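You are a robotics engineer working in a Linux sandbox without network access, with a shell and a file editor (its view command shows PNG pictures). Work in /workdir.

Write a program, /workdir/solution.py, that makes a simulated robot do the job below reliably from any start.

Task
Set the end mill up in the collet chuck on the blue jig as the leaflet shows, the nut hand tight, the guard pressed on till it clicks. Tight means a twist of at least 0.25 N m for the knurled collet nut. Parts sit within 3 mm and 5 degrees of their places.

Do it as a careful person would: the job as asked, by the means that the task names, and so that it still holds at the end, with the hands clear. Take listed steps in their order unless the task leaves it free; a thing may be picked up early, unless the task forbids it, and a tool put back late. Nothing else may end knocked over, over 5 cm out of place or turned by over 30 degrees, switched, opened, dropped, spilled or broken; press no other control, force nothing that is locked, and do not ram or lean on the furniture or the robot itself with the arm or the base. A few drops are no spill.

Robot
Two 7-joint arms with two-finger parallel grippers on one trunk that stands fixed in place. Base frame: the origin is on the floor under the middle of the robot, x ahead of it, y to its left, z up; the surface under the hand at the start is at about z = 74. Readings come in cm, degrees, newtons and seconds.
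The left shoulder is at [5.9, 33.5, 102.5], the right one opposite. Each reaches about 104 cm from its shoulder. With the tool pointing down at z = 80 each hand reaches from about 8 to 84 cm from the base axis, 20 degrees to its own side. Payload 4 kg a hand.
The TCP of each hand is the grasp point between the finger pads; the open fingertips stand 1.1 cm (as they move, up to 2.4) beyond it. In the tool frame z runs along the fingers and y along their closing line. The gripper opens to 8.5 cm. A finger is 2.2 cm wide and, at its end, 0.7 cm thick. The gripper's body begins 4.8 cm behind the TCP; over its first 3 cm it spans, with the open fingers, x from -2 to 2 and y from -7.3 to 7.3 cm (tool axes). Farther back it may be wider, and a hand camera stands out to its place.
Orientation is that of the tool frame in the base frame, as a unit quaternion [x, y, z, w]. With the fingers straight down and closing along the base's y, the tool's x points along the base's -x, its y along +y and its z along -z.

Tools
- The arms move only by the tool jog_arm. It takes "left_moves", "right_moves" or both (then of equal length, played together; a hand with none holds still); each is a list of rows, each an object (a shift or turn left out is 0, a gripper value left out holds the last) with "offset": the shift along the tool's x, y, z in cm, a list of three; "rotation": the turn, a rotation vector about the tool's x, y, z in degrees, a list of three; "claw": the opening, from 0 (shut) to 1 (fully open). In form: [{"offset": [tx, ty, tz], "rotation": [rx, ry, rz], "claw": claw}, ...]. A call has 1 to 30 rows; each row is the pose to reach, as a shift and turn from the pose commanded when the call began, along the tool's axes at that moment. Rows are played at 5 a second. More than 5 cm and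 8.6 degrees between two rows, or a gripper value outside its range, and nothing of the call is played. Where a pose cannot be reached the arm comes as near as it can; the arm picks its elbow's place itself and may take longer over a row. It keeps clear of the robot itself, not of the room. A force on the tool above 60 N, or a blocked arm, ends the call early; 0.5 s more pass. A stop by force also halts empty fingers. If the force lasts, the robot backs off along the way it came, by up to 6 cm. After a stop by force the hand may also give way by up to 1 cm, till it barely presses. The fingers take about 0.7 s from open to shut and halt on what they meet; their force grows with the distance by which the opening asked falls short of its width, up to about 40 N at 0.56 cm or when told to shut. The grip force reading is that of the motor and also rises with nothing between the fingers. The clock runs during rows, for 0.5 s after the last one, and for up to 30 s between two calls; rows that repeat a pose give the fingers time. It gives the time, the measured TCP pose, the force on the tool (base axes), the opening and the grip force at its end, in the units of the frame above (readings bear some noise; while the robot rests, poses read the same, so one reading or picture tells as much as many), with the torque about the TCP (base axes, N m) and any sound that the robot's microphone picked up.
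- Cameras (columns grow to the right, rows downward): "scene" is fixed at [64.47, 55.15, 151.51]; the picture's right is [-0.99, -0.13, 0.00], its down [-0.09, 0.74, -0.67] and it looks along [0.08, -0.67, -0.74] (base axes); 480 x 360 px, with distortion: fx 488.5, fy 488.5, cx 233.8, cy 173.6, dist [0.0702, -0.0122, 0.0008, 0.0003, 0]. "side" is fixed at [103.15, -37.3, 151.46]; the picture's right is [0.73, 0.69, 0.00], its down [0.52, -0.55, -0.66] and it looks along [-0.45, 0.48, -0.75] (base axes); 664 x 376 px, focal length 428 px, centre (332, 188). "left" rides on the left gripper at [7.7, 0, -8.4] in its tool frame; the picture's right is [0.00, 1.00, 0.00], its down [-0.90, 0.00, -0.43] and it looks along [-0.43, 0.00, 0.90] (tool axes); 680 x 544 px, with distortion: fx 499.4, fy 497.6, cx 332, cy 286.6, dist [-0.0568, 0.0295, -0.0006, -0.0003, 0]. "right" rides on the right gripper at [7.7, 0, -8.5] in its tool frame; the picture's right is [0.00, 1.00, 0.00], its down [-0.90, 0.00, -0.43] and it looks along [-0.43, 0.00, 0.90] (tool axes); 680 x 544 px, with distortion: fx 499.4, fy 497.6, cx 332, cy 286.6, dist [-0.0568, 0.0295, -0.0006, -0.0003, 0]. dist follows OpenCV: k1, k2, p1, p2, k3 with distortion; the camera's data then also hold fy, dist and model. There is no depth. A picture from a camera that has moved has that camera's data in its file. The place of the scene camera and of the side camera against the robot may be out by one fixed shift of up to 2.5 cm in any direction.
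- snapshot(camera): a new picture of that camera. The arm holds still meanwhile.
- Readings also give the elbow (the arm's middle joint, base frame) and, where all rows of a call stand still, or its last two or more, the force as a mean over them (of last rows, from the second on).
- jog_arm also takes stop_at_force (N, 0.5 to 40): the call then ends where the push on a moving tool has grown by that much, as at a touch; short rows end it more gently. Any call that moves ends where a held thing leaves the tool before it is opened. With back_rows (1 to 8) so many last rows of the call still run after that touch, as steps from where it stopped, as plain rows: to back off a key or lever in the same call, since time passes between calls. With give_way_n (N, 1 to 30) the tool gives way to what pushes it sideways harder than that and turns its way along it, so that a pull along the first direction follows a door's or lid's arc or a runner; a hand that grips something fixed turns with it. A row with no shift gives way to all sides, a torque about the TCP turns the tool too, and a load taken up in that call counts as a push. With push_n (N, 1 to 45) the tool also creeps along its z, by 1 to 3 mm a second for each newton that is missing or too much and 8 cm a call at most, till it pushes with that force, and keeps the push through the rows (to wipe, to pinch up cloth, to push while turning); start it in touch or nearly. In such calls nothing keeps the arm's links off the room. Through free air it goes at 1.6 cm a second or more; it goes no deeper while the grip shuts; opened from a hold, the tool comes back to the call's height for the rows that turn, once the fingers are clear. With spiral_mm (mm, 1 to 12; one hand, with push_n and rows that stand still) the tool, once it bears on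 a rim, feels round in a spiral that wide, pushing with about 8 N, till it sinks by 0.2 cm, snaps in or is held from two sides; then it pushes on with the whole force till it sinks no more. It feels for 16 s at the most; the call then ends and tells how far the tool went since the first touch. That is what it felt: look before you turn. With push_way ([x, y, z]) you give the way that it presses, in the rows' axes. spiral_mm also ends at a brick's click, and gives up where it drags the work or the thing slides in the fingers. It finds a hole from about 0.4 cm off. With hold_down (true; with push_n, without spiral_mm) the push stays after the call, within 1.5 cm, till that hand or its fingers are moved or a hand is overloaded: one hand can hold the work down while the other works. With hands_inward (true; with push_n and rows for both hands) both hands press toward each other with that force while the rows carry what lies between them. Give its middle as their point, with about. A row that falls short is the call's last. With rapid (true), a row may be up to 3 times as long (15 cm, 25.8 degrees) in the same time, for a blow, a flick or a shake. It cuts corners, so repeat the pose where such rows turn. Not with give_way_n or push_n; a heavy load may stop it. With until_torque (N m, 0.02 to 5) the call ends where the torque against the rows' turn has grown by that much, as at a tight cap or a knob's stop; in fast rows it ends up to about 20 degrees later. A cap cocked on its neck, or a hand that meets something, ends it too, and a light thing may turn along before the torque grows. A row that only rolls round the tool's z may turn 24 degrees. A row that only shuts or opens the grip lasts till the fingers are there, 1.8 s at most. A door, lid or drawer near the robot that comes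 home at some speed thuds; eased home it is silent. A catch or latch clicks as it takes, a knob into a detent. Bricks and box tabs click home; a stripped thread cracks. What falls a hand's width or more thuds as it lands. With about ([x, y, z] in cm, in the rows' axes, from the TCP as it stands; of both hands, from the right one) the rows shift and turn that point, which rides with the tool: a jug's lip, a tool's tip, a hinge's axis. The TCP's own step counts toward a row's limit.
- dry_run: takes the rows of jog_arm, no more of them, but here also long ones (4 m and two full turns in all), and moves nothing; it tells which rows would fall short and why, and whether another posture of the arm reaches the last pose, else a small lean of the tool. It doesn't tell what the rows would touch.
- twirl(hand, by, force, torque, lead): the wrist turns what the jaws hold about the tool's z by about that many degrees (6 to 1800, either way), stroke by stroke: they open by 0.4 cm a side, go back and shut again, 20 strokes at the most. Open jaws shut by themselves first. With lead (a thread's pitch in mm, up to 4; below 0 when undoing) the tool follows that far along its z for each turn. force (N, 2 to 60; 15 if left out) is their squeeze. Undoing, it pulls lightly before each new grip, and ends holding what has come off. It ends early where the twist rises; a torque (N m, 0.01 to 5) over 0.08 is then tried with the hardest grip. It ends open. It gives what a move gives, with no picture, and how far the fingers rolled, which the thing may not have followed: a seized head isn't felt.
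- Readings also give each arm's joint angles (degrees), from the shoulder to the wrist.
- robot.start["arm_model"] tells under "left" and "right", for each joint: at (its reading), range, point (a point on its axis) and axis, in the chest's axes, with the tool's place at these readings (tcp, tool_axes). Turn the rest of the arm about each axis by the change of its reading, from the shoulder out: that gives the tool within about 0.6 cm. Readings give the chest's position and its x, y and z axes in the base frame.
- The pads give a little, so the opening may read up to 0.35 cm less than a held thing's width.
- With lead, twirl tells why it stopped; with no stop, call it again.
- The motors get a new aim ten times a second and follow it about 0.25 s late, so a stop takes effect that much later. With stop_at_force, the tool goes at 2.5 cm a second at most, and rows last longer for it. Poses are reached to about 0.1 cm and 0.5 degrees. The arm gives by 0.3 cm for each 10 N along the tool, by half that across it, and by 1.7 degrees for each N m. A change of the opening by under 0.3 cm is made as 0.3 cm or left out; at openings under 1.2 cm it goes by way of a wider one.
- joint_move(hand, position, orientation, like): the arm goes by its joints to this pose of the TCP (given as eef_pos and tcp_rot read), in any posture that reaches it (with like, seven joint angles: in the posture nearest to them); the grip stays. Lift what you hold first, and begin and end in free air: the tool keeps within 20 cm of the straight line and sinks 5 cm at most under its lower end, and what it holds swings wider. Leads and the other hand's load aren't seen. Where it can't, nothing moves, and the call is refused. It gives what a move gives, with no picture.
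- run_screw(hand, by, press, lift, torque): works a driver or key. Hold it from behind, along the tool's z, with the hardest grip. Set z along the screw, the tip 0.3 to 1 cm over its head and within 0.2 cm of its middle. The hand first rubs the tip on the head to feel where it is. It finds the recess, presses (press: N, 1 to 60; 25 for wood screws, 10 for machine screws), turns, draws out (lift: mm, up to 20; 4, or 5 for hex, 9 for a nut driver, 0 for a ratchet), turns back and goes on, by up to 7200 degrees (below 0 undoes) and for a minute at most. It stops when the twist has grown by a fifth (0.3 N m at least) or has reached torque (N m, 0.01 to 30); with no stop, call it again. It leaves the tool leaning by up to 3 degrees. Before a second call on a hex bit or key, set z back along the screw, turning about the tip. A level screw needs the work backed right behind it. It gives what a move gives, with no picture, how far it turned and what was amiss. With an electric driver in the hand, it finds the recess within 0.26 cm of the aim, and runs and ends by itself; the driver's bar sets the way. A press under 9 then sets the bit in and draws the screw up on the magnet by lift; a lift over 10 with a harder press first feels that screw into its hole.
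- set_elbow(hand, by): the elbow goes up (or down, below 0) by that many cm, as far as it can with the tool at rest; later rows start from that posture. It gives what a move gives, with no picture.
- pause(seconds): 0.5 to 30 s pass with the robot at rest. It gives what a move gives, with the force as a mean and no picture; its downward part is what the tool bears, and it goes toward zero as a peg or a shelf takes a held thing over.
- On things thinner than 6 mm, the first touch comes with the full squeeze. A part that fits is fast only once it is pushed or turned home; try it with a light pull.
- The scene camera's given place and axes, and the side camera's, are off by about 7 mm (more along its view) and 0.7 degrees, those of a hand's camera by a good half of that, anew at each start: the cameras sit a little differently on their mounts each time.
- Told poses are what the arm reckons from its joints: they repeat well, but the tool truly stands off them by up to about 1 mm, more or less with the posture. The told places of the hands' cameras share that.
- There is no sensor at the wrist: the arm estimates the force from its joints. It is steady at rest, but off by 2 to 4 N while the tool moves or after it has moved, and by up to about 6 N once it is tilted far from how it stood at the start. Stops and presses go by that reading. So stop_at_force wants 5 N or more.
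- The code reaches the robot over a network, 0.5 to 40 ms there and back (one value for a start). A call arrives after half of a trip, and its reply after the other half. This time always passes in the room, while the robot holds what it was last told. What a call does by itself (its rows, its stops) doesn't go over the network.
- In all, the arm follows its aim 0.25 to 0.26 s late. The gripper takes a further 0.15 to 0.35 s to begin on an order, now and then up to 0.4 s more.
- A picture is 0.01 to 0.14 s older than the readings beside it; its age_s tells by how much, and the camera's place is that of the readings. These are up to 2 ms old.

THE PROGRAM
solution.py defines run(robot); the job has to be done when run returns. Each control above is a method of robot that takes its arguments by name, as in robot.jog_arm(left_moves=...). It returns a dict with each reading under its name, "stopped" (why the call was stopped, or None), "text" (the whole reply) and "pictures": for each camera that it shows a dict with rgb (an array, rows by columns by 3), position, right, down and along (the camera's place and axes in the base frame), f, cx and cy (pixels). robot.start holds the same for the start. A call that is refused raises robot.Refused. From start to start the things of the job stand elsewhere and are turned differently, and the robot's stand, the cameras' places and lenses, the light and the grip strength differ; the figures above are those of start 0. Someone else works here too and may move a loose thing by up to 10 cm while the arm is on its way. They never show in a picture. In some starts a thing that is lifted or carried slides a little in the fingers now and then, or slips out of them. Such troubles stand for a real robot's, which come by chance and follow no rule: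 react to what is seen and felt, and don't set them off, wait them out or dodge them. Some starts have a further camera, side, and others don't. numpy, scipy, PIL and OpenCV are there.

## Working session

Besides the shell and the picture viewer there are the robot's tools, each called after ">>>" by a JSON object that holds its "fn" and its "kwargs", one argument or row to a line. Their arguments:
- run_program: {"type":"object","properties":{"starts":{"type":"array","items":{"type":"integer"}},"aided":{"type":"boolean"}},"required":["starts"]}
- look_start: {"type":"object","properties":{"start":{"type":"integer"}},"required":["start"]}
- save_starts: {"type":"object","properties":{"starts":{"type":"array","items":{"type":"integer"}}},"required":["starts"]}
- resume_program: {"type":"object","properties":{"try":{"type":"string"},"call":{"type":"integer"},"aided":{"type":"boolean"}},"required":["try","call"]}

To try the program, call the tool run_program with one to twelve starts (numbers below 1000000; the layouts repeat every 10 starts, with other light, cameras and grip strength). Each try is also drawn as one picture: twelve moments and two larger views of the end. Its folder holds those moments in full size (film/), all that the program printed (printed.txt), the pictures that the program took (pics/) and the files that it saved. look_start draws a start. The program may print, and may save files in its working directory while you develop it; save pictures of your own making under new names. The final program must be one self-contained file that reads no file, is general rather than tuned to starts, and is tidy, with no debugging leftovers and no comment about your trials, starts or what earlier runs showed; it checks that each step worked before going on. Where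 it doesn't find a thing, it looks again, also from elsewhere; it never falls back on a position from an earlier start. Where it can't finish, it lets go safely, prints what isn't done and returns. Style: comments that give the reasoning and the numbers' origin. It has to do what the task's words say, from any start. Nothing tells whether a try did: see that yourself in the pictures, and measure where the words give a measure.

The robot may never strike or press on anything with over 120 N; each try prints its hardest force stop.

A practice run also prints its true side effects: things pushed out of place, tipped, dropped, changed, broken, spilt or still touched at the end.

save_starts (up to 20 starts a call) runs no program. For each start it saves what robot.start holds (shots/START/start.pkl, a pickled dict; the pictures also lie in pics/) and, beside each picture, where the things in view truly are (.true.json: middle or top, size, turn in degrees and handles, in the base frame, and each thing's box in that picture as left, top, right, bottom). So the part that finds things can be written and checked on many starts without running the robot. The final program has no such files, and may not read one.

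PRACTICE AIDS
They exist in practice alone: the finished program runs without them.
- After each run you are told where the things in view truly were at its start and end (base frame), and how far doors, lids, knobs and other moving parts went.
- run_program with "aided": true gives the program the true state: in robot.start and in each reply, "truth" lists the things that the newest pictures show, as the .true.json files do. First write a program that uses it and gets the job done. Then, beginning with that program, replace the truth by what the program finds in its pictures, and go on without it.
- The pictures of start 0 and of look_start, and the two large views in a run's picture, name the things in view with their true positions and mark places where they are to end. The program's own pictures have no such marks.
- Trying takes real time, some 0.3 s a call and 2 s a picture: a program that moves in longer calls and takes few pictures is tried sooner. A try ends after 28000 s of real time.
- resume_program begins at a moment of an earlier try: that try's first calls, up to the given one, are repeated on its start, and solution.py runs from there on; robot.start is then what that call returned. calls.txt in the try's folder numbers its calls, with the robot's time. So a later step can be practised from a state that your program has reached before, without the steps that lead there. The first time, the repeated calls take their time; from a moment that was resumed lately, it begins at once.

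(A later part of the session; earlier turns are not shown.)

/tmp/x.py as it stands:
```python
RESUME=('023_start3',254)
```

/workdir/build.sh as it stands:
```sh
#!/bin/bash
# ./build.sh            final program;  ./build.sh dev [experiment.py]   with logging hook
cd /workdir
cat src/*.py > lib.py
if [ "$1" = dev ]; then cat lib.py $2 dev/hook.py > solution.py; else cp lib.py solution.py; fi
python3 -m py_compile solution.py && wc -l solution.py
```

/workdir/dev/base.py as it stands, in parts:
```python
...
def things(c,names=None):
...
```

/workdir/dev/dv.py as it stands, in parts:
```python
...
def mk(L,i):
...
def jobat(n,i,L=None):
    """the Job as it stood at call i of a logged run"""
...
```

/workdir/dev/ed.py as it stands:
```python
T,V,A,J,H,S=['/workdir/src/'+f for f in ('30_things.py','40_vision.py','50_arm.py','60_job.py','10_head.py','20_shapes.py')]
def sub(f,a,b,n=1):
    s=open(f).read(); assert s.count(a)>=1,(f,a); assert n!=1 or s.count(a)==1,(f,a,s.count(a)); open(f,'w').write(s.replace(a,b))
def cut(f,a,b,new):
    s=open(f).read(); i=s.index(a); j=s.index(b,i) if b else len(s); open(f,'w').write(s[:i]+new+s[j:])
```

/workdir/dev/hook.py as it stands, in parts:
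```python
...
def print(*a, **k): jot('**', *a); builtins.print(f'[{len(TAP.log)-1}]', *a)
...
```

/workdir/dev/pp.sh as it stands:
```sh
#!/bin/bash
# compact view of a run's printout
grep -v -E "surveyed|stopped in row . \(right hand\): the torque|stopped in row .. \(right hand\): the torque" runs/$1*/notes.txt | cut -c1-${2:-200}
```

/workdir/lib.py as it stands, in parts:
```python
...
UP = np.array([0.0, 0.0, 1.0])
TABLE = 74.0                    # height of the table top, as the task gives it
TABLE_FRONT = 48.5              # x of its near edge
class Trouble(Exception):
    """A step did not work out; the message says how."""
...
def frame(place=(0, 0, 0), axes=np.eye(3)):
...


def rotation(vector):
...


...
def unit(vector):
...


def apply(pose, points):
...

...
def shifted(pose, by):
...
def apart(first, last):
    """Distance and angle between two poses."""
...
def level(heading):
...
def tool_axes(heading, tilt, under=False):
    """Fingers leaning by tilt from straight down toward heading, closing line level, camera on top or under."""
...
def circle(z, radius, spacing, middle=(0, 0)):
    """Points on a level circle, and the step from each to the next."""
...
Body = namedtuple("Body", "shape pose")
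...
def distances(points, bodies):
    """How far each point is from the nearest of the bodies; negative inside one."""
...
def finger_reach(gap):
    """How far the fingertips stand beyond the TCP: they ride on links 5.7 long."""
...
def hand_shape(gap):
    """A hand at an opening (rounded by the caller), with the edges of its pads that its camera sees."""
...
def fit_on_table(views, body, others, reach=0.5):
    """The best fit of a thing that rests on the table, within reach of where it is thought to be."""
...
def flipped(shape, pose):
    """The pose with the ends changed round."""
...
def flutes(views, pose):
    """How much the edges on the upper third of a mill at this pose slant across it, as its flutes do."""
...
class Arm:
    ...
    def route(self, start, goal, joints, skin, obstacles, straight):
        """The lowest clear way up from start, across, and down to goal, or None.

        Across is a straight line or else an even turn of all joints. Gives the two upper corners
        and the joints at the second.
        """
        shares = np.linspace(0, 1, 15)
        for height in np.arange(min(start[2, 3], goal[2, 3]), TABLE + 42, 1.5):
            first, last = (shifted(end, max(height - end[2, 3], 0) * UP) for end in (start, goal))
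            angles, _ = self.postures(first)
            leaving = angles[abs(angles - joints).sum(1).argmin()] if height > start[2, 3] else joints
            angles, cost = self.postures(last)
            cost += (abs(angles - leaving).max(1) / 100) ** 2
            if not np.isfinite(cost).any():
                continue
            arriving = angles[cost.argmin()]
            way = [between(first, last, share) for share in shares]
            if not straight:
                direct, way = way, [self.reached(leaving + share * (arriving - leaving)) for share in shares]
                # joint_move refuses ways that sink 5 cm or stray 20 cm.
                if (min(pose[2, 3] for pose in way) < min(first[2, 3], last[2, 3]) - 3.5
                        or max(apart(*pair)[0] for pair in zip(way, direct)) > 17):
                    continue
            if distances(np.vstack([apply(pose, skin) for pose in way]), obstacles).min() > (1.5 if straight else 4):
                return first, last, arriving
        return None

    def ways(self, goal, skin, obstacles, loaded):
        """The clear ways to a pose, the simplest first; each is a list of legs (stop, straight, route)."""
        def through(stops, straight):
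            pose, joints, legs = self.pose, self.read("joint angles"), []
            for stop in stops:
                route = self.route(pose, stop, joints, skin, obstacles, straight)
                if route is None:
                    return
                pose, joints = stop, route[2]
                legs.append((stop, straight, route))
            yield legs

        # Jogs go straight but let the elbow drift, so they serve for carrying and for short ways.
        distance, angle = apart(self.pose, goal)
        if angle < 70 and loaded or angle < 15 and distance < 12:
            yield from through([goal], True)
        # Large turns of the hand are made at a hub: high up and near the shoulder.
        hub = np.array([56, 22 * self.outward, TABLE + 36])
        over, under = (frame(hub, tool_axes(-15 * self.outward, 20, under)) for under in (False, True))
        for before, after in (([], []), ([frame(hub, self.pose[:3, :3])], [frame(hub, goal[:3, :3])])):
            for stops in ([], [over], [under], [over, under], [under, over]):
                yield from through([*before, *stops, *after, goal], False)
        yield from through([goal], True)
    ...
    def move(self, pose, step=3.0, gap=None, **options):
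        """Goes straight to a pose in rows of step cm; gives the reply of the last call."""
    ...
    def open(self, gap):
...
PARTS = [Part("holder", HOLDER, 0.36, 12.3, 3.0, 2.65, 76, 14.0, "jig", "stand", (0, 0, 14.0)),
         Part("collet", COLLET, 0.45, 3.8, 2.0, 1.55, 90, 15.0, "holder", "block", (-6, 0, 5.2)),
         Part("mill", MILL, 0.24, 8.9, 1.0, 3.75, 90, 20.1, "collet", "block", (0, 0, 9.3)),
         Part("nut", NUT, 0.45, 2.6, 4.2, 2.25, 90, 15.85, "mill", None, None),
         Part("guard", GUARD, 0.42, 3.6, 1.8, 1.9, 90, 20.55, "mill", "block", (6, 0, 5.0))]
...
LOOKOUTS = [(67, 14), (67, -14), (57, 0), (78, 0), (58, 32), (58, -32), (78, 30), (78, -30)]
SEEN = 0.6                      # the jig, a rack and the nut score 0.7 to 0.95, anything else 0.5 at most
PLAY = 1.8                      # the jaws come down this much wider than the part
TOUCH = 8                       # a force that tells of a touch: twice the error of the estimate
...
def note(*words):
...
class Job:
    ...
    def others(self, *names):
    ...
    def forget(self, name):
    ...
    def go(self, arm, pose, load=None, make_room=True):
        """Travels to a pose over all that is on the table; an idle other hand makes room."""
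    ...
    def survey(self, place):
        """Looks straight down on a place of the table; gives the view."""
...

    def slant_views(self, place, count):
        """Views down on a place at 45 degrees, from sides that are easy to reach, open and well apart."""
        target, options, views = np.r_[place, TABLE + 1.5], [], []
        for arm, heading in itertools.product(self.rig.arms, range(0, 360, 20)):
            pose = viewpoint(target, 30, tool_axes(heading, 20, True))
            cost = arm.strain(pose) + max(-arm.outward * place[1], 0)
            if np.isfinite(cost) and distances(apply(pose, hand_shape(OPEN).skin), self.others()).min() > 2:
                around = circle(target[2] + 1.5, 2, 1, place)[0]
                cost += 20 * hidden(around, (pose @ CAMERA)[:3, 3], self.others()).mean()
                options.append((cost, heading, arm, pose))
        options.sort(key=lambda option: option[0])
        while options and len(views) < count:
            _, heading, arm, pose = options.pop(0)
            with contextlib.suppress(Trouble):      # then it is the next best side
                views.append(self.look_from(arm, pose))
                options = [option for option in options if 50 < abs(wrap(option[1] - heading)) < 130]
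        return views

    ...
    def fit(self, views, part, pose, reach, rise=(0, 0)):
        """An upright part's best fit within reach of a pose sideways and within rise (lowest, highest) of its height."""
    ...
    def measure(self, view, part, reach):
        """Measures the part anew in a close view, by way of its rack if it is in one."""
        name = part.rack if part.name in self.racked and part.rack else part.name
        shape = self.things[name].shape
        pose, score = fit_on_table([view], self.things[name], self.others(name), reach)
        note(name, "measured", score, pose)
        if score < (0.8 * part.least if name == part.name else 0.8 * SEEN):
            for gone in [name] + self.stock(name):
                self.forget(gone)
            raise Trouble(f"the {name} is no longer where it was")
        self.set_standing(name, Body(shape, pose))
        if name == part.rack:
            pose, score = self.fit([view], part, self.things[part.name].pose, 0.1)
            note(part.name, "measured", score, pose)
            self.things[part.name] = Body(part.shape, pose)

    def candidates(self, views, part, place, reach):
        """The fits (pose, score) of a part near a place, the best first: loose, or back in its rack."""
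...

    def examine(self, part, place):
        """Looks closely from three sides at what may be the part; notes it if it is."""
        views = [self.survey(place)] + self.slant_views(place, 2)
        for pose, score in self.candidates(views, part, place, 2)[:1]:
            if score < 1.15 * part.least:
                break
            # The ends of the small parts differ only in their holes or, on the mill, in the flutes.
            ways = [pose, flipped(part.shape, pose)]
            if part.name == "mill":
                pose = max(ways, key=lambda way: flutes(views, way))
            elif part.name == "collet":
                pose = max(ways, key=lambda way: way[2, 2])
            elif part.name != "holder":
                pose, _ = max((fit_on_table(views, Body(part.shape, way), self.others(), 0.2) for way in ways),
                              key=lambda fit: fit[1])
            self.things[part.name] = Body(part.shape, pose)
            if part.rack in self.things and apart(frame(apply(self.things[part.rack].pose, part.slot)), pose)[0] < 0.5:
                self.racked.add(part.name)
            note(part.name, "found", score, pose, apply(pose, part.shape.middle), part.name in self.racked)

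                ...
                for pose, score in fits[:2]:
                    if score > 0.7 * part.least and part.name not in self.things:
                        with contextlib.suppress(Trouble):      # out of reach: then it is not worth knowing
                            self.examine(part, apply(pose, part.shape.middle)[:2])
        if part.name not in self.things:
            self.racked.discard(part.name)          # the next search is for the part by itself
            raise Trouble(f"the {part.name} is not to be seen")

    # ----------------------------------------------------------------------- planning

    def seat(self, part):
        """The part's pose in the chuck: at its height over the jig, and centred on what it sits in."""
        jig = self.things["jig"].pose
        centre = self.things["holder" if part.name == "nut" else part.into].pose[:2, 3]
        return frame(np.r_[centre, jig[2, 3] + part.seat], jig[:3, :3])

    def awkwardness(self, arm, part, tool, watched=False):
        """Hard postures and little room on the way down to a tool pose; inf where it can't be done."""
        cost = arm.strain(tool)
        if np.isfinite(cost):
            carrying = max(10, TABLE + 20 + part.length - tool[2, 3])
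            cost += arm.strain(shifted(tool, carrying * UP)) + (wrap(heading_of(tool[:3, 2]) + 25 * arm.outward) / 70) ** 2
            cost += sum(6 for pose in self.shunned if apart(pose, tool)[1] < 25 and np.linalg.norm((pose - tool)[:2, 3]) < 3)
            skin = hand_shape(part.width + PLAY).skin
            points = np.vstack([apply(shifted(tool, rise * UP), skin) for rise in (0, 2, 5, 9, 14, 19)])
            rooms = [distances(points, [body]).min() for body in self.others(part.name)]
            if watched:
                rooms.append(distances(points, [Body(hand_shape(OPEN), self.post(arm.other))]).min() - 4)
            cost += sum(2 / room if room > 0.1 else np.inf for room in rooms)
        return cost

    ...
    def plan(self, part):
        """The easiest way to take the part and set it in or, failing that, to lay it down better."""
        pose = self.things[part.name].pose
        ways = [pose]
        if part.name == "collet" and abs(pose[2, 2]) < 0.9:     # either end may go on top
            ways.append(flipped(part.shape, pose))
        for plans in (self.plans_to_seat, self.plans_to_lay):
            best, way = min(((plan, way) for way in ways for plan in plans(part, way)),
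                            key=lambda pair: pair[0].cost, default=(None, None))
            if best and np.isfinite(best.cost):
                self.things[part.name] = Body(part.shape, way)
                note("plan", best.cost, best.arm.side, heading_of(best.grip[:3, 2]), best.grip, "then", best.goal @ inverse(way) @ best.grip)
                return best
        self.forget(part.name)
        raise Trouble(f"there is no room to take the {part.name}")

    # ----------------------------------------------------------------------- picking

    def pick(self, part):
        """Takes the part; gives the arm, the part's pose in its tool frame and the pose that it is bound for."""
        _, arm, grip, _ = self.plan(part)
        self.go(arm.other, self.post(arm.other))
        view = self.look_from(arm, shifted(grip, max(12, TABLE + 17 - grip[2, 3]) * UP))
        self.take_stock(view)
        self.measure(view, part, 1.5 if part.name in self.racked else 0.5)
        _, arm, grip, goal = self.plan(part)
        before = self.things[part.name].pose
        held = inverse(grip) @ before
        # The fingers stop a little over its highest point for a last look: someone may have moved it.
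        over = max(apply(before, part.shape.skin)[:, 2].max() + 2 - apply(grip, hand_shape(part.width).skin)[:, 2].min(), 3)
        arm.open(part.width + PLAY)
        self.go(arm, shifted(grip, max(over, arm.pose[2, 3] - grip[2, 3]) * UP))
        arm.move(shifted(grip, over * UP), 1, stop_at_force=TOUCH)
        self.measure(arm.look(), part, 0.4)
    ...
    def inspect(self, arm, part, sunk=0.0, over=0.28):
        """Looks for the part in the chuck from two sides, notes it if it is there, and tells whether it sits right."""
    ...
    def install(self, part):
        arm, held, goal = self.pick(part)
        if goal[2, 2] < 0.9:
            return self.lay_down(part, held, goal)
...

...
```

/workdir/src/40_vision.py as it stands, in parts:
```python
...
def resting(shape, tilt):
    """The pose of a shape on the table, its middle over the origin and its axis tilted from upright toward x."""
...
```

```bash
cd /workdir && cat > /tmp/e.py <<'E'
from ed import *
cut(J,'    def slant_views(self','        for arm, heading in itertools.product(self.rig.arms, range(0, 360, 20))','''    def slant_views(self, target, count):
        """Views down on a point at 45 degrees, from sides that are easy to reach, open and well apart."""
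        around, options, views = circle(target[2], 1.5, 0.5, target[:2])[0], [], []
''')
sub(J,'max(-arm.outward * place[1], 0)\n            if np.isfinite(cost) and','max(-arm.outward * target[1], 0)\n            if np.isfinite(cost) and')
sub(J,'''                around = circle(target[2] + 1.5, 2, 1, place)[0]
''','')
sub(J,'''        if score < (0.8 * part.least if name == part.name else 0.8 * SEEN):''','''        if score < (0.8 * SEEN if part.name in self.racked else 0.6 * part.least):''')
cut(J,'    def examine(self','    # ----------------------------------------------------------------------- planning','''    def examine(self, part, point):
        """Looks closely from three sides at what may be the part; gives the best fit there (pose, score)."""
        views = [self.survey(point[:2])] + self.slant_views(point, 2)
        pose, score = (self.candidates(views, part, point[:2], 2) or [(frame(point), 0)])[0]
        # The ends of the small parts differ only in their holes or, on the mill, in the flutes.
        ways = [pose, flipped(part.shape, pose)]
        if part.name == "mill":
            pose = max(ways, key=lambda way: flutes(views, way))
        elif part.name == "collet":
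            pose = max(ways, key=lambda way: way[2, 2])
        elif part.name != "holder":
            pose, _ = max((fit_on_table(views, Body(part.shape, way), self.others(), 0.2) for way in ways),
                          key=lambda fit: fit[1])
        return pose, score

    def locate(self, part):
        """Looks for the part, first where it went missing and then all over the table."""
        places = np.array(LOOKOUTS, float)
        if part.name in self.last_seen:
            last = self.last_seen[part.name][:2, 3]
            if np.linalg.norm(last - self.things["jig"].pose[:2, 3]) < 4:
                self.inspect(self.rig.right, part)
            places = [np.clip(last, (56, -40), (78, 40)), *sorted(places, key=lambda at: np.linalg.norm(at - last))]
        best, merit, examined = None, 0, []
        # Shiny metal mirrors the wood and may score poorly: the longer nothing better turns up, the less is asked.
        for place, enough in zip(places, np.linspace(1.15, 0.75, len(places)) * part.least):
            if part.name in self.things:
                return
            view = self.survey(place)
            if part.name in self.racked:
                continue
            views = [view] + self.slant_views(np.r_[place, TABLE + 2], 1)
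            for pose, score in self.candidates(views, part, place, 12)[:3]:
                point = apply(pose, part.shape.middle)
                if merit < enough and score > 0.7 * part.least and all(np.linalg.norm(point - seen) > 2 for seen in examined):
                    examined.append(point)
                    with contextlib.suppress(Trouble):          # out of reach: then it is not worth knowing
                        best, merit = max((best, merit), self.examine(part, point), key=lambda fit: fit[1])
            if merit > enough:
                self.things[part.name] = Body(part.shape, best)
                if part.rack in self.things and apart(frame(apply(self.things[part.rack].pose, part.slot)), best)[0] < 0.5:
                    self.racked.add(part.name)
                note(part.name, "found", merit, best, apply(best, part.shape.middle), part.name in self.racked)
        if part.name not in self.things:
            self.racked.discard(part.name)          # the next search is for the part by itself
            raise Trouble(f"the {part.name} is not to be seen")

''')
sub(J,'''    def awkwardness(self, arm, part, tool, watched=False):''','''    def awkwardness(self, arm, part, tool, watched=False, shut=False):''')
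sub(J,'''            skin = hand_shape(part.width + PLAY).skin
            points''','''            skin = hand_shape(0 if shut else part.width + PLAY).skin
            points''')
sub(J,'''        """The easiest way to take the part and set it in or, failing that, to lay it down better."""''','''        """The easiest way to take the part and set it in or, failing that, to lay it down better; or None."""''')
sub(J,'''        self.forget(part.name)
        raise Trouble(f"there is no room to take the {part.name}")
''','''        return None

    def pushes(self, part):
        """The ways to push a part into the open with the shut fingertips: their cost, the arm, its first and last pose."""
        body, tips, shifts = self.things[part.name], hand_shape(0).skin, []
        skin = apply(body.pose, part.shape.skin)
        for shift in (length * level(heading) for length in (4, 7, 11) for heading in range(0, 360, 10)):
            rooms = [distances(skin + share * shift, self.others(part.name)).min() for share in np.linspace(0.1, 1, 10)]
            if min(rooms) > -0.3 and (skin + shift)[:, 0].min() > TABLE_FRONT + 5:
                # Short pushes are best, and along its axis: across it, it would roll on.
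                rolling = abs(np.cross(unit(shift), body.pose[:3, 2])[2])
                shifts.append((np.linalg.norm(shift) / 4 + 3 * rolling - 3 * min(rooms[-1], 3), shift))
        shifts.sort(key=lambda pair: pair[0])
        for (cost, shift), heading, tilt, aside in itertools.product(shifts[:12], range(0, 360, 30), (10, 30), (-0.8, 0, 0.8)):
            axes, way = tool_axes(heading, tilt), unit(shift)
            first = frame(skin.mean(0) + aside * np.cross(UP, way) - finger_reach(0) * axes[:, 2], axes)
            first = shifted(first, (skin[:, 2].min() + 0.3 - apply(first, tips)[:, 2].min()) * UP)
            while distances(apply(first, tips), [body]).min() < 0.4:
                first = shifted(first, -0.3 * way)
            stops = [shifted(first, share * (shift + 0.5 * way)) for share in (0, 0.33, 0.67, 1)]
            arm = self.rig.left if first[1, 3] > 0 else self.rig.right
            yield (cost + abs(aside) + max(self.awkwardness(arm, part, stop, shut=True) for stop in stops),
                   arm, first, stops[-1])
''')
sub(J,'''    def pick(self, part):
        """Takes the part; gives the arm, the part's pose in its tool frame and the pose that it is bound for."""
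        _, arm, grip, _ = self.plan(part)
''','''    def nudge(self, part):
        """Pushes a part that leaves the jaws no room out into the open, to be looked for afresh."""
        cost, arm, first, last = min(self.pushes(part), key=lambda push: push[0], default=(np.inf, None, None, None))
        note(part.name, "nudge", cost, first, last)
        self.forget(part.name)
        self.racked.discard(part.name)
        if not np.isfinite(cost):
            raise Trouble(f"there is no room to take the {part.name}")
        self.go(arm, shifted(first, 14 * UP))
        arm.open(0)
        self.shunned.append(first)      # if it has to be pushed again, then in another way
        for pose in (first, last):
            if arm.move(pose, 0.5, stop_at_force=TOUCH)["stopped"]:
                break
        self.last_seen[part.name] = arm.pose
        arm.move(shifted(arm.pose, 0.5 * unit(first[:3, 3] - last[:3, 3])))

    def pick(self, part, plan):
        """Takes the part; gives the arm, the part's pose in its tool frame and the pose that it is bound for."""
        _, arm, grip, _ = plan
''')
sub(J,'''        _, arm, grip, goal = self.plan(part)
''','''        plan = self.plan(part)
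        if plan is None:
            raise Trouble(f"there is less room round the {part.name} than it seemed")
        _, arm, grip, goal = plan
''')
sub(J,'''        arm, held, goal = self.pick(part)
''','''        plan = self.plan(part)
        if plan is None:
            return self.nudge(part)
        arm, held, goal = self.pick(part, plan)
''')
E
./py /tmp/e.py; ./build.sh
cat > /tmp/n1.py <<'E'
from dv import *
import lib
lib.note=lambda *w: print('   ',*[f"@{x[:3,3]} {np.degrees(x[:2,2])}" if getattr(x,'shape',0)==(4,4) else (round(x,2) if isinstance(x,float) else x) for x in w])
L,job=jobat('runs/026_start20',108)
P=PARTS[1]
F=job.candidates([mk(L,i) for i in (101,104,108)],P,np.array((68.5,-7.4)),2)
job.things['collet']=Body(P.shape,F[0][0])
t=time.time(); print(job.plan(P)); print(time.time()-t)
t=time.time(); R=sorted(job.pushes(P),key=lambda p:p[0]); print(time.time()-t,len(R))
for c,a,f,l in R[:8]: print(round(c,1),a.side,f[:3,3],f[:3,2],(l-f)[:3,3],apply(f,(0,0,2.5)))
E
./py /tmp/n1.py
```

```text
1564 solution.py
    collet candidate 0.48 [68.54 -7.44 75.03] [ 0.86  0.51 -0.  ]
    collet candidate 0.43 [68.62 -7.44 74.84] [ 0.86  0.51 -0.03]
    collet candidate 0.34 [68.78 -8.23 74.99] [ 0.96  0.28 -0.  ]
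None
3.605384349822998
39.893125772476196 864
8.3 right [71.57 -6.25 76.98] [ 0.15  0.09 -0.98] [-4.43 -0.78  0.  ] [71.94 -6.03 74.52]
10.4 right [72.06 -6.86 76.98] [ 0.15  0.09 -0.98] [-4.5  0.   0. ] [72.44 -6.64 74.52]
10.9 right [71.27 -5.68 76.98] [ 0.15  0.09 -0.98] [-7.05 -2.57  0.  ] [71.64 -5.46 74.52]
11.1 right [71.45 -6.55 77.04] [ 0.43  0.25 -0.87] [-4.43 -0.78  0.  ] [72.53 -5.93 74.88]
16.4 right [71.13 -5.88 77.04] [ 0.43  0.25 -0.87] [-7.05 -2.57  0.  ] [72.21 -5.26 74.88]
22.1 right [64.23 -8.36 77.04] [ 0.25  0.43 -0.87] [11.33  2.    0.  ] [64.85 -7.28 74.88]
22.2 right [72.2  -6.96 77.04] [ 0.25  0.43 -0.87] [-4.43 -0.78  0.  ] [72.83 -5.87 74.88]
inf right [70.84 -9.46 76.98] [ 0.17  0.   -0.98] [-7.39  8.81  0.  ] [71.27 -9.46 74.52]
```

```bash
cd /workdir && cat > /tmp/n2.py <<'E'
from dv import *
L,job=jobat('runs/026_start20',108)
P=PARTS[1]; pose=frame((68.54,-7.44,0),rotation([0,0,30.7]))@resting(P.shape,90)
skin=apply(pose,P.shape.skin); O=job.others()
print({k:b.pose[:3,3] for k,b in job.things.items()})
for length in (4,7,11):
  for h in range(0,360,10):
    shift=length*level(h); rooms=[distances(skin+s*shift,O).min() for s in np.linspace(.1,1,10)]
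    if min(rooms)>-0.3: print(length,h,np.round(rooms,1))
E
./py /tmp/n2.py
```

```text
{'jig': array([73.06,  1.99, 73.93]), 'stand': array([74.92, 21.23, 73.95]), 'nut': array([59.72, -6.42, 76.63]), 'mill': array([ 69.54, -17.43,  83.28]), 'guard': array([ 70.26, -23.38,  78.98]), 'block': array([ 69.54, -17.43,  73.98]), 'holder': array([73.09,  1.98, 88.05])}
4 10 [-0.  -0.   0.   0.   0.1  0.1  0.1  0.1  0.1  0.4]
4 20 [0.  0.1 0.2 0.3 0.4 0.5 0.6 0.6 0.5 0.3]
4 30 [ 0.1  0.3  0.4  0.6  0.7  0.5  0.3  0.1 -0.  -0.2]
4 120 [ 0.3  0.7  0.7  0.3 -0.   0.   0.   0.  -0.  -0. ]
4 130 [0.3 0.6 0.8 0.5 0.2 0.3 0.4 0.5 0.5 0.6]
4 140 [0.2 0.5 0.8 0.7 0.6 0.7 0.8 1.  1.1 1.2]
4 150 [0.2 0.4 0.7 0.9 0.9 1.1 1.3 1.5 1.6 1.3]
4 160 [0.1 0.3 0.5 0.7 1.  1.2 1.5 1.6 1.3 0.9]
4 170 [0.1 0.2 0.3 0.5 0.6 0.9 1.1 1.4 1.2 0.8]
4 180 [-0.   0.   0.1  0.2  0.3  0.5  0.8  1.   1.1  0.9]
4 190 [-0.1 -0.1 -0.1 -0.   0.1  0.2  0.3  0.5  0.6  0.7]
4 200 [-0.1 -0.2 -0.2 -0.3 -0.2 -0.1 -0.  -0.  -0.   0.1]
7 10 [-0.   0.   0.1  0.1  0.1  0.6  0.9  0.7  0.6  0.5]
7 120 [ 0.6  0.5 -0.   0.  -0.1  0.1  0.4  0.8  1.1  1.5]
7 130 [0.5 0.6 0.2 0.4 0.5 0.7 1.1 1.6 2.  2. ]
7 140 [0.5 0.8 0.6 0.8 1.1 1.3 1.5 1.2 1.  0.8]
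7 150 [ 0.4  0.8  1.   1.3  1.6  1.1  0.7  0.4  0.  -0.2]
7 160 [ 0.3  0.6  1.   1.5  1.4  0.7  0.1 -0.1 -0.2 -0.2]
7 170 [ 0.1  0.4  0.7  1.1  1.3  0.6 -0.1 -0.2 -0.2 -0.2]
7 180 [ 0.   0.1  0.4  0.8  1.1  0.7  0.1 -0.2 -0.2 -0.2]
7 190 [-0.1 -0.   0.1  0.3  0.6  0.8  0.7  0.4  0.1 -0.2]
7 200 [-0.2 -0.3 -0.2 -0.   0.   0.1  0.4  0.7  1.1  1. ]
11 10 [0.  0.1 0.1 0.7 0.8 0.6 0.4 0.5 0.9 1.3]
11 120 [ 0.8 -0.1  0.   0.2  0.7  1.3  1.8  2.4  2.9  3.5]
11 130 [0.9 0.3 0.5 0.8 1.5 2.  2.1 2.4 2.9 3.6]
11 140 [0.7 0.6 1.  1.4 1.3 0.9 0.7 1.  1.5 2.3]
11 150 [ 0.6  1.   1.5  1.   0.4 -0.1 -0.2 -0.2  0.3  1.2]
11 160 [ 0.4  1.1  1.6  0.5 -0.2 -0.2 -0.2 -0.2 -0.2  0.1]
11 170 [ 0.3  0.7  1.5  0.4 -0.2 -0.2 -0.2 -0.2 -0.2 -0.2]
11 180 [ 0.1  0.5  1.   0.5 -0.2 -0.2 -0.2 -0.2 -0.2 -0.2]
11 190 [-0.1  0.1  0.5  0.9  0.4 -0.  -0.2 -0.2 -0.2 -0.2]
11 200 [-0.3 -0.1  0.1  0.2  0.6  1.1  0.9  0.7  0.7  1. ]
```

```bash
cd /workdir && cat > /tmp/e.py <<'E'
from ed import *
cut(J,'    def pushes(self','    # ----------------------------------------------------------------------- picking','''    def pushes(self, part):
        """The ways to push a part into the open with the shut fingertips: their cost, the arm, its first and last pose."""
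        body, others, tips = self.things[part.name], self.others(part.name), hand_shape(0).skin
        skin, axis, shifts = apply(body.pose, part.shape.skin), body.pose[:3, 2], []
        # The middles of the two fingers, for each level line across the part on which they might close.
        lines = np.array([level(heading) for heading in range(0, 180, 10) if abs(level(heading) @ axis) < 0.1])
        jaws = skin.mean(0) + (part.width + PLAY + 1.4) / 2 * np.array([lines, -lines])
        for shift in (length * level(heading) for length in (3, 5, 8, 12) for heading in range(0, 360, 10)):
            free = min(distances(skin + share * shift, others).min() for share in np.linspace(0.1, 1, 10)) > -0.15
            if free and (skin + shift)[:, 0].min() > TABLE_FRONT + 5:
                room = distances((jaws + shift).reshape(-1, 3), others).reshape(2, -1).min(0).max()
                # Room for the jaws counts most; then a short push, and along its axis, so that it does not roll on.
                shifts.append((np.linalg.norm(shift) / 4 + 2 * abs(np.cross(unit(shift), axis)[2]) - 6 * min(room, 2.5), shift))
        shifts.sort(key=lambda pair: pair[0])
        for (cost, shift), heading, aside in itertools.product(shifts[:16], range(0, 360, 30), (-0.8, 0, 0.8)):
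            axes, way = tool_axes(heading, 20), unit(shift)
            first = frame(skin.mean(0) + aside * np.cross(UP, way) - finger_reach(0) * axes[:, 2], axes)
            first = shifted(first, (skin[:, 2].min() + 0.3 - apply(first, tips)[:, 2].min()) * UP)
            while distances(apply(first, tips), [body]).min() < 0.4:
                first = shifted(first, -0.3 * way)
            stops = [shifted(first, share * (shift + 0.5 * way)) for share in (0, 0.33, 0.67, 1)]
            arm = self.rig.left if first[1, 3] > 0 else self.rig.right
            yield (cost + abs(aside) + max(self.awkwardness(arm, part, stop, shut=True) for stop in stops) / 3,
                   arm, first, stops[-1])

''')
E
./py /tmp/e.py; ./build.sh; ./py /tmp/n1.py
```

```text
1567 solution.py
    collet candidate 0.48 [68.54 -7.44 75.03] [ 0.86  0.51 -0.  ]
    collet candidate 0.43 [68.62 -7.44 74.84] [ 0.86  0.51 -0.03]
    collet candidate 0.34 [68.78 -8.23 74.99] [ 0.96  0.28 -0.  ]
None
3.6563124656677246
25.306084632873535 576
inf right [70.95 -9.14 77.06] [ 0.34  0.   -0.94] [-4.21  3.54  0.  ] [71.81 -9.14 74.71]
inf right [70.21 -9.56 77.06] [ 0.34  0.   -0.94] [-4.21  3.54  0.  ] [71.06 -9.56 74.71]
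inf right [69.46 -9.98 77.06] [ 0.34  0.   -0.94] [-4.21  3.54  0.  ] [70.32 -9.98 74.71]
inf right [70.84 -9.38 77.06] [ 0.3   0.17 -0.94] [-4.21  3.54  0.  ] [71.58 -8.95 74.71]
inf right [70.09 -9.8  77.06] [ 0.3   0.17 -0.94] [-4.21  3.54  0.  ] [70.83 -9.37 74.71]
inf right [ 69.35 -10.22  77.06] [ 0.3   0.17 -0.94] [-4.21  3.54  0.  ] [70.09 -9.79 74.71]
inf right [71.15 -9.69 77.06] [ 0.17  0.3  -0.94] [-4.21  3.54  0.  ] [71.58 -8.95 74.71]
inf right [ 70.41 -10.11  77.06] [ 0.17  0.3  -0.94] [-4.21  3.54  0.  ] [70.83 -9.37 74.71]
```

```bash
cd /workdir && cat > /tmp/e.py <<'E'
from ed import *
cut(J,'    def pushes(self','    # ----------------------------------------------------------------------- picking','''    def openings(self, part):
        """The shifts that would bring a part into the open, the best first."""
        pose, others, options = self.things[part.name].pose, self.others(part.name), []
        skin, axis = apply(pose, part.shape.skin), pose[:3, 2]
        # The middles of the two fingers, for each level line across the part on which they might close.
        lines = np.array([level(heading) for heading in range(0, 180, 10) if abs(level(heading) @ axis) < 0.1])
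        jaws = skin.mean(0) + (part.width + PLAY + 1.4) / 2 * np.array([lines, -lines])
        for shift in (length * level(heading) for length in (3, 5, 8, 12) for heading in range(0, 360, 10)):
            free = min(distances(skin + share * shift, others).min() for share in np.linspace(0.1, 1, 10)) > -0.15
            if free and (skin + shift)[:, 0].min() > TABLE_FRONT + 5:
                room = distances((jaws + shift).reshape(-1, 3), others).reshape(2, -1).min(0).max()
                # Room for the jaws counts most; then a short push, and along its axis, so that it does not roll on.
                rolling = abs(np.cross(unit(shift), axis)[2])
                options.append((np.linalg.norm(shift) / 4 + 2 * rolling - 6 * min(room, 2.5), shift))
        return [shift for _, shift in sorted(options, key=lambda option: option[0])]

    def pushes(self, part, shift):
        """The ways to push a part by a shift with the shut fingertips: their cost, the arm, its first and last pose."""
        body, tips, way = self.things[part.name], hand_shape(0).skin, unit(shift)
        skin = apply(body.pose, part.shape.skin)
        for heading, aside in itertools.product(range(0, 360, 30), (-0.9, 0, 0.9)):
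            axes = tool_axes(heading, 15)
            first = frame(skin.mean(0) + aside * np.cross(UP, way) - finger_reach(0) * axes[:, 2], axes)
            first = shifted(first, (skin[:, 2].min() + 0.3 - apply(first, tips)[:, 2].min()) * UP)
            while distances(apply(first, tips), [body]).min() < 0.4:
                first = shifted(first, -0.3 * way)
            arm = self.rig.left if first[1, 3] > 0 else self.rig.right
            stops = [shifted(first, share * (shift + 0.5 * way)) for share in (0, 0.33, 0.67, 1)]
            costs = list(itertools.takewhile(np.isfinite, (self.awkwardness(arm, part, stop, shut=True) for stop in stops)))
            if len(costs) == len(stops):
                yield max(costs) + 3 * abs(aside), arm, first, stops[-1]

''')
cut(J,'        cost, arm, first, last = min(self.pushes','        self.go(arm, shifted(first, 14','''        pushes = next(filter(None, (list(self.pushes(part, shift)) for shift in self.openings(part))), None)
        self.forget(part.name)
        self.racked.discard(part.name)
        if not pushes:
            raise Trouble(f"there is no room to take the {part.name}")
        _, arm, first, last = min(pushes, key=lambda push: push[0])
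        note(part.name, "nudge", first, last)
''')
E
./py /tmp/e.py; ./build.sh; cat > /tmp/n1.py <<'E'
from dv import *
L,job=jobat('runs/026_start20',108)
P=PARTS[1]; job.things['collet']=Body(P.shape,frame((68.54,-7.44,0),rotation([0,0,30.7]))@resting(P.shape,90))
t=time.time(); k=0
for n,sh in enumerate(job.openings(P)):
    R=sorted(job.pushes(P,sh),key=lambda p:p[0])
    for c,a,f,l in R[:2]: print(n,round(time.time()-t),round(c,1),a.side,f[:3,3],f[:3,2],(l-f)[:3,3],apply(f,(0,0,2.5)))
    k+=bool(R)
    if k>3: break
E
./py /tmp/n1.py
```

```text
1575 solution.py
16 8 8.7 right [64.19 -7.18 77.  ] [ 0.26  0.   -0.97] [3.45 0.61 0.  ] [64.84 -7.18 74.59]
16 8 10.0 right [64.28 -7.5  77.  ] [ 0.22  0.13 -0.97] [3.45 0.61 0.  ] [64.84 -7.18 74.59]
17 9 11.7 right [71.88 -6.86 77.  ] [ 0.22  0.13 -0.97] [-5.5  0.   0. ] [72.44 -6.54 74.59]
17 9 22.1 right [72.42 -7.1  77.  ] [ 0.13  0.22 -0.97] [-5.5  0.   0. ] [72.74 -6.54 74.59]
18 9 10.1 right [71.66 -6.2  77.  ] [ 0.22  0.13 -0.97] [-5.42 -0.96  0.  ] [72.22 -5.88 74.59]
20 11 10.1 right [64.28 -7.5  77.  ] [ 0.22  0.13 -0.97] [5.42 0.96 0.  ] [64.84 -7.18 74.59]
20 11 14.2 right [64.22 -7.79 77.  ] [ 0.13  0.22 -0.97] [5.42 0.96 0.  ] [64.54 -7.23 74.59]
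```

```bash
cd /workdir && sed -n 76,84p runs/026_start20/calls.txt | cut -c1-160; echo "RESUME=('026_start20',79)" > /tmp/x.py; ./build.sh dev /tmp/x.py
```

```text
76 184.9 s jog_arm
77 187.5 s jog_arm
78 191.2 s joint_move
79 193.4 s joint_move
80 195.6 s jog_arm
81 195.6 s snapshot
82 201.2 s joint_move
83 202.0 s jog_arm
84 202.0 s snapshot
1643 solution.py
```

>>> {"fn": "resume_program", "kwargs": {
  "try": "026_start20",
  "call": 79,
  "aided": true
}}

```text
start 20: the program ran to its end; ended at 974 s after 300 calls; force stops 0; side effects: none; picture: runs/027_start20/film.png
truly, at the start (base frame, cm): taper holder middle [74.9, 21.2, 81.8], turned -26.0 degrees; collet middle [68.7, -11.5, 77.3], turned -83.0 degrees; long end mill middle [69.5, -17.4, 78.8], turned -83.0 degrees; knurled collet nut middle [59.6, -6.4, 75.3], turned -118.0 degrees; tip guard middle [70.2, -23.4, 77.2], turned -83.0 degrees; holder stand middle [74.9, 21.2, 78.4], turned -61.0 degrees; collet block middle [69.5, -17.4, 75.3], turned -83.0 degrees
truly, at the end (base frame, cm): taper holder middle [73.0, 2.0, 81.8], turned -89.0 degrees; collet middle [73.0, 2.0, 87.1], turned -146.0 degrees; long end mill middle [73.0, 2.0, 89.6], turned -80.0 degrees; knurled collet nut middle [73.0, 2.0, 88.1], turned 106.0 degrees; tip guard middle [73.0, 2.0, 92.7], turned -84.0 degrees; collet block middle [69.3, -17.8, 75.3], turned -82.0 degrees; holder stand middle [74.8, 21.3, 78.4], turned -61.0 degrees
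[140] To put the nut in place: the nut slipped out of the fingers.
[300] Done.
```

```bash
cd /workdir && dev/pp.sh 027_start20 190 | grep -v stroke | head -90
```

```text
[5 145s] collet candidate 0.49 [68.55 -7.41 75.01] [ 0.86  0.51 -0.  ]   T [68.5, -7.4, 75.0] -59.0 90 [73.6, 76.4]
[5 145s] collet candidate 0.43 [68.56 -7.41 75.02] [ 0.85  0.52 -0.02]   T [68.5, -7.4, 75.0] -59.0 90 [73.6, 76.4]
[5 145s] collet candidate 0.40 [69.63 -2.04 75.74] [-0.02  0.99 -0.17]   T [68.5, -7.4, 75.0] -59.0 90 [73.6, 76.4]
[15 182s] collet candidate 0.56 [68.54 -7.45 75.01] [ 0.86  0.52 -0.  ]   T [68.5, -7.4, 75.0] -59.0 90 [73.6, 76.4]
[15 182s] collet candidate 0.52 [68.54 -7.45 75.02] [0.86 0.52 0.  ]   T [68.5, -7.4, 75.0] -59.0 90 [73.6, 76.4]
[15 182s] collet candidate 0.33 [68.23 -7.28 75.42] [0.84 0.54 0.03]   T [68.5, -7.4, 75.0] -59.0 90 [73.6, 76.4]
[15 182s] collet found 0.56 @[66.92 -8.43 75.01] yaw 34.5 axis [-0.86 -0.52  0.  ] [68.54 -7.45 75.01] False   T [68.5, -7.4, 75.0] -59.0 90 [73.6, 76.4]
[15 194s] collet nudge @[64.19 -7.19 77.01] yaw 0.0 axis [ 0.26  0.   -0.97] @[67.64 -6.58 77.01] yaw 0.0 axis [ 0.26  0.   -0.97]   T [68.5, -7.4, 75.0] -59.0 90 [73.6, 76.4]
[29 237s] collet candidate 0.54 [71.03 -6.92 74.99] [ 0.72  0.69 -0.  ]   T [70.9, -6.9, 75.0] -47.0 90 [73.6, 76.4]
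[29 237s] collet candidate 0.53 [71.07 -6.88 74.85] [0.7  0.71 0.06]   T [70.9, -6.9, 75.0] -47.0 90 [73.6, 76.4]
[29 237s] collet candidate 0.39 [69.68 -2.09 76.03] [-0.1   0.99 -0.07]   T [70.9, -6.9, 75.0] -47.0 90 [73.6, 76.4]
[40 268s] collet candidate 0.59 [71.03 -7.   74.97] [0.73 0.69 0.  ]   T [70.9, -6.9, 75.0] -47.0 90 [73.6, 76.4]
[40 268s] collet candidate 0.59 [71.03 -6.99 74.97] [0.73 0.69 0.  ]   T [70.9, -6.9, 75.0] -47.0 90 [73.6, 76.4]
[40 268s] collet candidate 0.55 [71.05 -6.97 74.97] [0.71 0.7  0.04]   T [70.9, -6.9, 75.0] -47.0 90 [73.6, 76.4]
[40 268s] collet found 0.59 @[72.41 -5.69 74.97] yaw 43.6 axis [0.73 0.69 0.  ] [71.03 -7.   74.97] False   T [70.9, -6.9, 75.0] -47.0 90 [73.6, 76.4]
[40 269s] plan 39.87 right 82.60 @[72.18 -6.24 77.07] yaw 41.2 axis [ 0.03  0.27 -0.96] then @[71.39  0.73 88.39] yaw -140.1 axis [0.75 0.63 0.21]
[46 284s] collet measured 0.51 @[72.54 -5.81 74.97] yaw 46.3 axis [0.7  0.72 0.  ]   T [70.9, -6.9, 75.0] -47.0 90 [73.6, 76.4]
[46 289s] plan 19.68 right 45.71 @[70.79 -7.6  76.88] yaw 45.7 axis [ 0.3   0.3  -0.91] then @[ 54.4  -18.    76.91] yaw -0.0 axis [ 0.42 -0.   -0.91]
[52 297s] collet measured 0.51 @[69.77 -8.47 74.98] yaw -132.5 axis [-0.69 -0.72 -0.  ]   T [70.9, -6.9, 75.0] -47.0 90 [73.6, 76.4]
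[55 300s] collet gap 1.92   T [71.1, -7.0, 75.0] -43.0 90 [73.6, 76.4]
[68 330s] collet candidate 0.57 [ 55.23 -18.24  74.99] [ 0.99  0.12 -0.  ]   T [55.1, -18.1, 75.0] -90.0 90 [73.6, 76.4]
[68 330s] collet candidate 0.43 [ 67.98 -11.97  77.15] [0.99 0.02 0.1 ]   T [55.1, -18.1, 75.0] -90.0 90 [73.6, 76.4]
[68 330s] collet candidate 0.36 [ 55.36 -18.86  75.  ] [ 0.99  0.16 -0.  ]   T [55.1, -18.1, 75.0] -90.0 90 [73.6, 76.4]
[78 346s] collet candidate 0.64 [ 55.21 -18.08  74.95] [-1.  0.  0.]   T [55.1, -18.1, 75.0] -90.0 90 [73.6, 76.4]
[78 346s] collet candidate 0.54 [ 55.21 -18.17  74.93] [ 0.99  0.11 -0.  ]   T [55.1, -18.1, 75.0] -90.0 90 [73.6, 76.4]
[78 346s] collet candidate 0.31 [ 55.09 -18.9   75.02] [ 0.98 -0.18 -0.  ]   T [55.1, -18.1, 75.0] -90.0 90 [73.6, 76.4]
[78 346s] collet found 0.64 @[ 53.31 -18.07  74.95] yaw 170.7 axis [-1.  0.  0.] [ 55.21 -18.08  74.95] False   T [55.1, -18.1, 75.0] -90.0 90 [73.6, 76.4]
[78 352s] plan 10.79 right -0.22 @[ 53.27 -18.07  76.82] yaw 179.8 axis [ 0.21 -0.   -0.98] then @[72.76  0.15 88.98] yaw 79.9 axis [ 0.17  0.96 -0.21]
[82 363s] collet measured 0.59 @[ 53.31 -18.11  74.93] yaw 174.9 axis [-1.    0.01  0.  ]   T [55.1, -18.1, 75.0] -90.0 90 [73.6, 76.4]
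[82 369s] plan 11.02 right -0.46 @[ 53.27 -18.11  76.82] yaw 179.5 axis [ 0.21 -0.   -0.98] then @[72.76  0.12 88.98] yaw 79.9 axis [ 0.17  0.96 -0.21]
[85 377s] collet measured 0.69 @[ 53.43 -18.11  74.87] yaw 178.3 axis [-1.  0.  0.]   T [55.1, -18.1, 75.0] -90.0 90 [73.6, 76.4]
[88 380s] collet gap 1.96   T [55.1, -18.2, 75.0] -90.0 90 [73.6, 76.4]
[94 394s] collet held 0.78 @[73.06  1.86 94.15] yaw 79.9 axis [-0.9 -0.6] [73.12  1.9  90.35] expected [73.11  1.97 90.19]   T [73.1, 1.9, 92.2] -146.0 1 [90.3, 94.1]
[97 401s] collet lowered @[73.09  1.98 89.74] yaw 80.2 axis [-0.  -0.4] to go [ 0.   -0.01  0.11] [ -0.3 -10.1   2.1]   T [73.1, 1.9, 87.9] -146.0 0 [86.0, 89.8]
[104 415s] collet inspected 0.70 @[73.12  1.95 89.02] yaw -0.1 axis [ 0.9 -0.2] [ 0.03 -0.03  0.08]   T [73.1, 2.0, 87.1] -146.0 0 [85.2, 89.0]
[104 418s] plan 5.88 right 50.00 @[ 69.04 -18.34  82.23] yaw 50.0 axis [ 0.27  0.32 -0.91] then @[72.72  1.48 93.03] yaw 49.9 axis [ 0.27  0.32 -0.91]
[108 426s] block measured 0.94 @[ 69.42 -17.78  73.9 ] yaw -81.7 axis [0. 0.]   T [69.3, -17.8, 75.3] -82.0 0 [74.0, 76.6]
[108 426s] mill measured 0.40 @[ 69.42 -17.77  83.19] yaw 0.0 axis [0. 0.]   T [69.4, -17.8, 78.8] -82.0 0 [74.4, 83.3]
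[108 428s] plan 5.89 right 50.00 @[ 69.02 -18.24  82.19] yaw 50.0 axis [ 0.27  0.32 -0.91] then @[72.72  1.48 93.03] yaw 49.9 axis [ 0.27  0.32 -0.91]
[111 432s] block measured 0.93 @[ 69.41 -17.8   73.88] yaw -81.7 axis [-0.  0.]   T [69.3, -17.8, 75.3] -82.0 0 [74.0, 76.6]
[111 432s] mill measured 0.49 @[ 69.43 -17.76  83.17] yaw 0.0 axis [-0.   0.1]   T [69.4, -17.8, 78.8] -82.0 0 [74.4, 83.3]
[114 435s] mill gap 1.00   T [69.4, -17.8, 78.9] -81.0 0 [74.4, 83.3]
[118 441s] mill held 0.53 @[73.11  2.06 99.98] yaw 0.2 axis [-0.1  0.6] [73.12  1.97 91.08] expected [73.09  1.97 90.85]   T [73.0, 2.0, 95.5] -81.0 0 [91.0, 99.9]
[121 446s] mill lowered @[73.04  1.96 94.16] yaw -0.2 axis [-0.2  0.1] to go [-0.07  0.01  0.22] [-1.8 -4.   2.5]   T [73.0, 1.9, 89.7] -82.0 0 [85.2, 94.1]
[127 454s] mill inspected 0.49 @[73.04  1.96 94.14] yaw -0.1 axis [-0.6 -0.2] [-0.07  0.01  0.1 ]   T [73.0, 2.0, 89.6] -82.0 0 [85.2, 94.1]
[127 459s] plan 8.75 right 12.81 @[59.2  -6.53 76.91] yaw 12.8 axis [ 0.41  0.09 -0.91] then @[72.83  1.54 90.06] yaw 59.9 axis [ 0.21  0.37 -0.91]
[130 465s] nut measured 0.89 @[59.71 -6.45 76.8 ] yaw 5.6 axis [0. 0.]   T [59.6, -6.4, 75.3] -118.0 0 [74.0, 76.6]
[130 469s] plan 8.74 right 5.60 @[59.2  -6.5  77.08] yaw 5.6 axis [ 0.42  0.04 -0.91] then @[72.83  1.54 90.06] yaw 59.9 axis [ 0.21  0.37 -0.91]
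[136 477s] nut measured 0.83 @[59.71 -6.44 76.83] yaw 5.6 axis [0. 0.]   T [59.6, -6.4, 75.3] -118.0 0 [74.0, 76.6]
[139 480s] nut gap 4.20   T [59.6, -6.5, 75.3] -118.0 0 [74.0, 76.6]
   >> 140 ['heard: thud', 'stopped in row 7 (right hand): the held thing left the tool']
[140 483s] nut slipped @[59.14 -6.49 96.68] yaw 5.8 axis [ 0.42  0.04 -0.91]   T [64.9, 5.8, 76.3] -177.0 35 [73.7, 78.9]
** To put the nut in place: the nut slipped out of the fingers.
[146 497s] nut candidate 0.86 [64.98  4.09 75.24] [-0. -0.  1.]   T [64.8, 4.1, 75.3] -170.0 0 [74.0, 76.6]
[146 497s] nut candidate 0.68 [64.93  4.01 75.1 ] [ 0. -0. -1.]   T [64.8, 4.1, 75.3] -170.0 0 [74.0, 76.6]
[146 497s] nut candidate 0.31 [70.59 -2.93 76.15] [0.02 1.   0.  ]   T [64.8, 4.1, 75.3] -170.0 0 [74.0, 76.6]
[156 519s] nut candidate 0.86 [64.82  4.09 75.35] [0. 0. 1.]   T [64.8, 4.1, 75.3] -170.0 0 [74.0, 76.6]
[156 519s] nut candidate 0.63 [64.79  4.1  75.03] [ 0. -0. -1.]   T [64.8, 4.1, 75.3] -170.0 0 [74.0, 76.6]
[156 519s] nut candidate 0.34 [64.01  4.31 75.97] [-0.96  0.28  0.  ]   T [64.8, 4.1, 75.3] -170.0 0 [74.0, 76.6]
[156 520s] nut found 0.86 @[64.81  4.1  76.66] yaw -5.6 axis [0. 0.] [64.82  4.09 75.36] False   T [64.8, 4.1, 75.3] -170.0 0 [74.0, 76.6]
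[156 523s] plan 10.56 left -5.61 @[64.3   4.15 76.94] yaw -5.6 axis [ 0.42 -0.04 -0.91] then @[72.92  2.46 90.06] yaw -70.1 axis [ 0.14 -0.4  -0.91]
[163 538s] nut measured 0.91 @[64.78  4.07 76.74] yaw -5.6 axis [0. 0.]   T [64.8, 4.1, 75.3] -170.0 0 [74.0, 76.6]
[163 542s] plan 10.49 left -5.61 @[64.27  4.12 77.02] yaw -5.6 axis [ 0.42 -0.04 -0.91] then @[72.92  2.46 90.06] yaw -70.1 axis [ 0.14 -0.4  -0.91]
[166 546s] nut measured 0.88 @[64.85  4.09 76.75] yaw -8.4 axis [0. 0.]   T [64.8, 4.1, 75.3] -170.0 0 [74.0, 76.6]
[169 550s] nut gap 4.08   T [64.8, 4.1, 75.3] -170.0 0 [74.0, 76.6]
[174 563s] nut held 0.84 @[73.08  2.01 98.75] yaw -69.8 axis [-0.  -0.2] [73.08  2.02 96.15] expected [73.09  1.98 96.18]   T [73.0, 2.0, 97.3] 126.0 0 [96.0, 98.7]
[177 573s] nut lowered @[73.05  1.99 89.95] yaw -69.9 axis [-0.1 -0.2] to go [-0.04  0.01  0.27] [ 1.1 -0.3  3.5]   T [73.0, 2.0, 88.5] 126.0 0 [87.2, 89.8]
[184 583s] nut inspected 0.80 @[73.03  1.96 89.91] yaw -0.1 axis [-0.5  0. ] [-0.06 -0.02  0.12]   T [73.0, 2.0, 88.5] 126.0 0 [87.2, 89.8]
[258 739s] nut inspected 0.79 @[73.08  1.96 89.42] yaw -0.1 axis [-0.4 -0.1] [-0.01 -0.02  0.08]   T [73.0, 2.0, 88.1] 106.0 0 [86.8, 89.4]
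[258 741s] plan 8.61 right 50.00 @[ 69.95 -24.22  79.8 ] yaw 50.0 axis [ 0.27  0.32 -0.91] then @[72.65  1.49 95.32] yaw 49.9 axis [ 0.27  0.32 -0.91]
[262 749s] block measured 0.95 @[ 69.41 -17.81  73.93] yaw -81.7 axis [ 0. -0.]   T [69.3, -17.8, 75.3] -82.0 0 [74.0, 76.6]
[262 749s] guard measured 0.78 @[ 70.26 -23.77  78.93] yaw 0.0 axis [ 0. -0.]   T [70.2, -23.7, 77.2] -82.0 0 [75.4, 79.0]
[262 750s] plan 8.62 right 50.01 @[ 69.87 -24.23  79.76] yaw 50.0 axis [ 0.27  0.32 -0.91] then @[72.65  1.49 95.32] yaw 49.9 axis [ 0.27  0.32 -0.91]
[265 756s] block measured 0.94 @[ 69.39 -17.81  73.95] yaw -81.7 axis [-0. -0.]   T [69.3, -17.8, 75.3] -82.0 0 [74.0, 76.6]
[265 756s] guard measured 0.85 @[ 70.23 -23.77  78.94] yaw 0.0 axis [-0. -0.]   T [70.2, -23.7, 77.2] -82.0 0 [75.4, 79.0]
[268 759s] guard gap 1.76   T [70.2, -23.7, 77.2] -82.0 0 [75.4, 79.0]
[272 767s] guard held 0.74 @[ 73.05   1.74 100.16] yaw -0.2 axis [-2.3 -2.6] [73.19  1.9  96.57] expected [73.17  1.86 96.12]   T [73.1, 1.9, 98.3] -84.0 3 [96.5, 100.2]
[275 770s] guard held 0.69 @[73.01  1.94 99.64] yaw -0.2 axis [-0.3 -0. ] [73.03  1.94 96.04] expected [73.02  1.93 96.08]   T [73.0, 2.0, 97.8] -84.0 1 [96.0, 99.6]
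[278 780s] guard lowered @[73.08  1.97 94.56] yaw 0.3 axis [-0.3 -0.2] to go [0.04 0.02 0.17] [-2.1 -2.2  2.2]   T [73.1, 2.1, 92.8] -83.0 0 [91.0, 94.6]
[285 788s] guard inspected 0.79 @[72.98  1.91 94.69] yaw -0.1 axis [-0.5 -0.5] [-0.06 -0.05  0.2 ]   T [72.9, 1.9, 92.8] -84.0 0 [91.0, 94.6]
   >> 291 ['heard: snap']
[291 798s] guard pressed [ 0.1   0.12 -0.17] [-3.8 -5.9 15.2]   T [73.1, 2.1, 92.7] -84.0 1 [90.9, 94.5]
[298 805s] guard inspected 0.80 @[73.02  1.94 94.57] yaw -0.1 axis [-0.1 -0.3] [-0.03 -0.02  0.08]   T [73.0, 2.0, 92.7] -84.0 0 [90.9, 94.5]
** Done.
```

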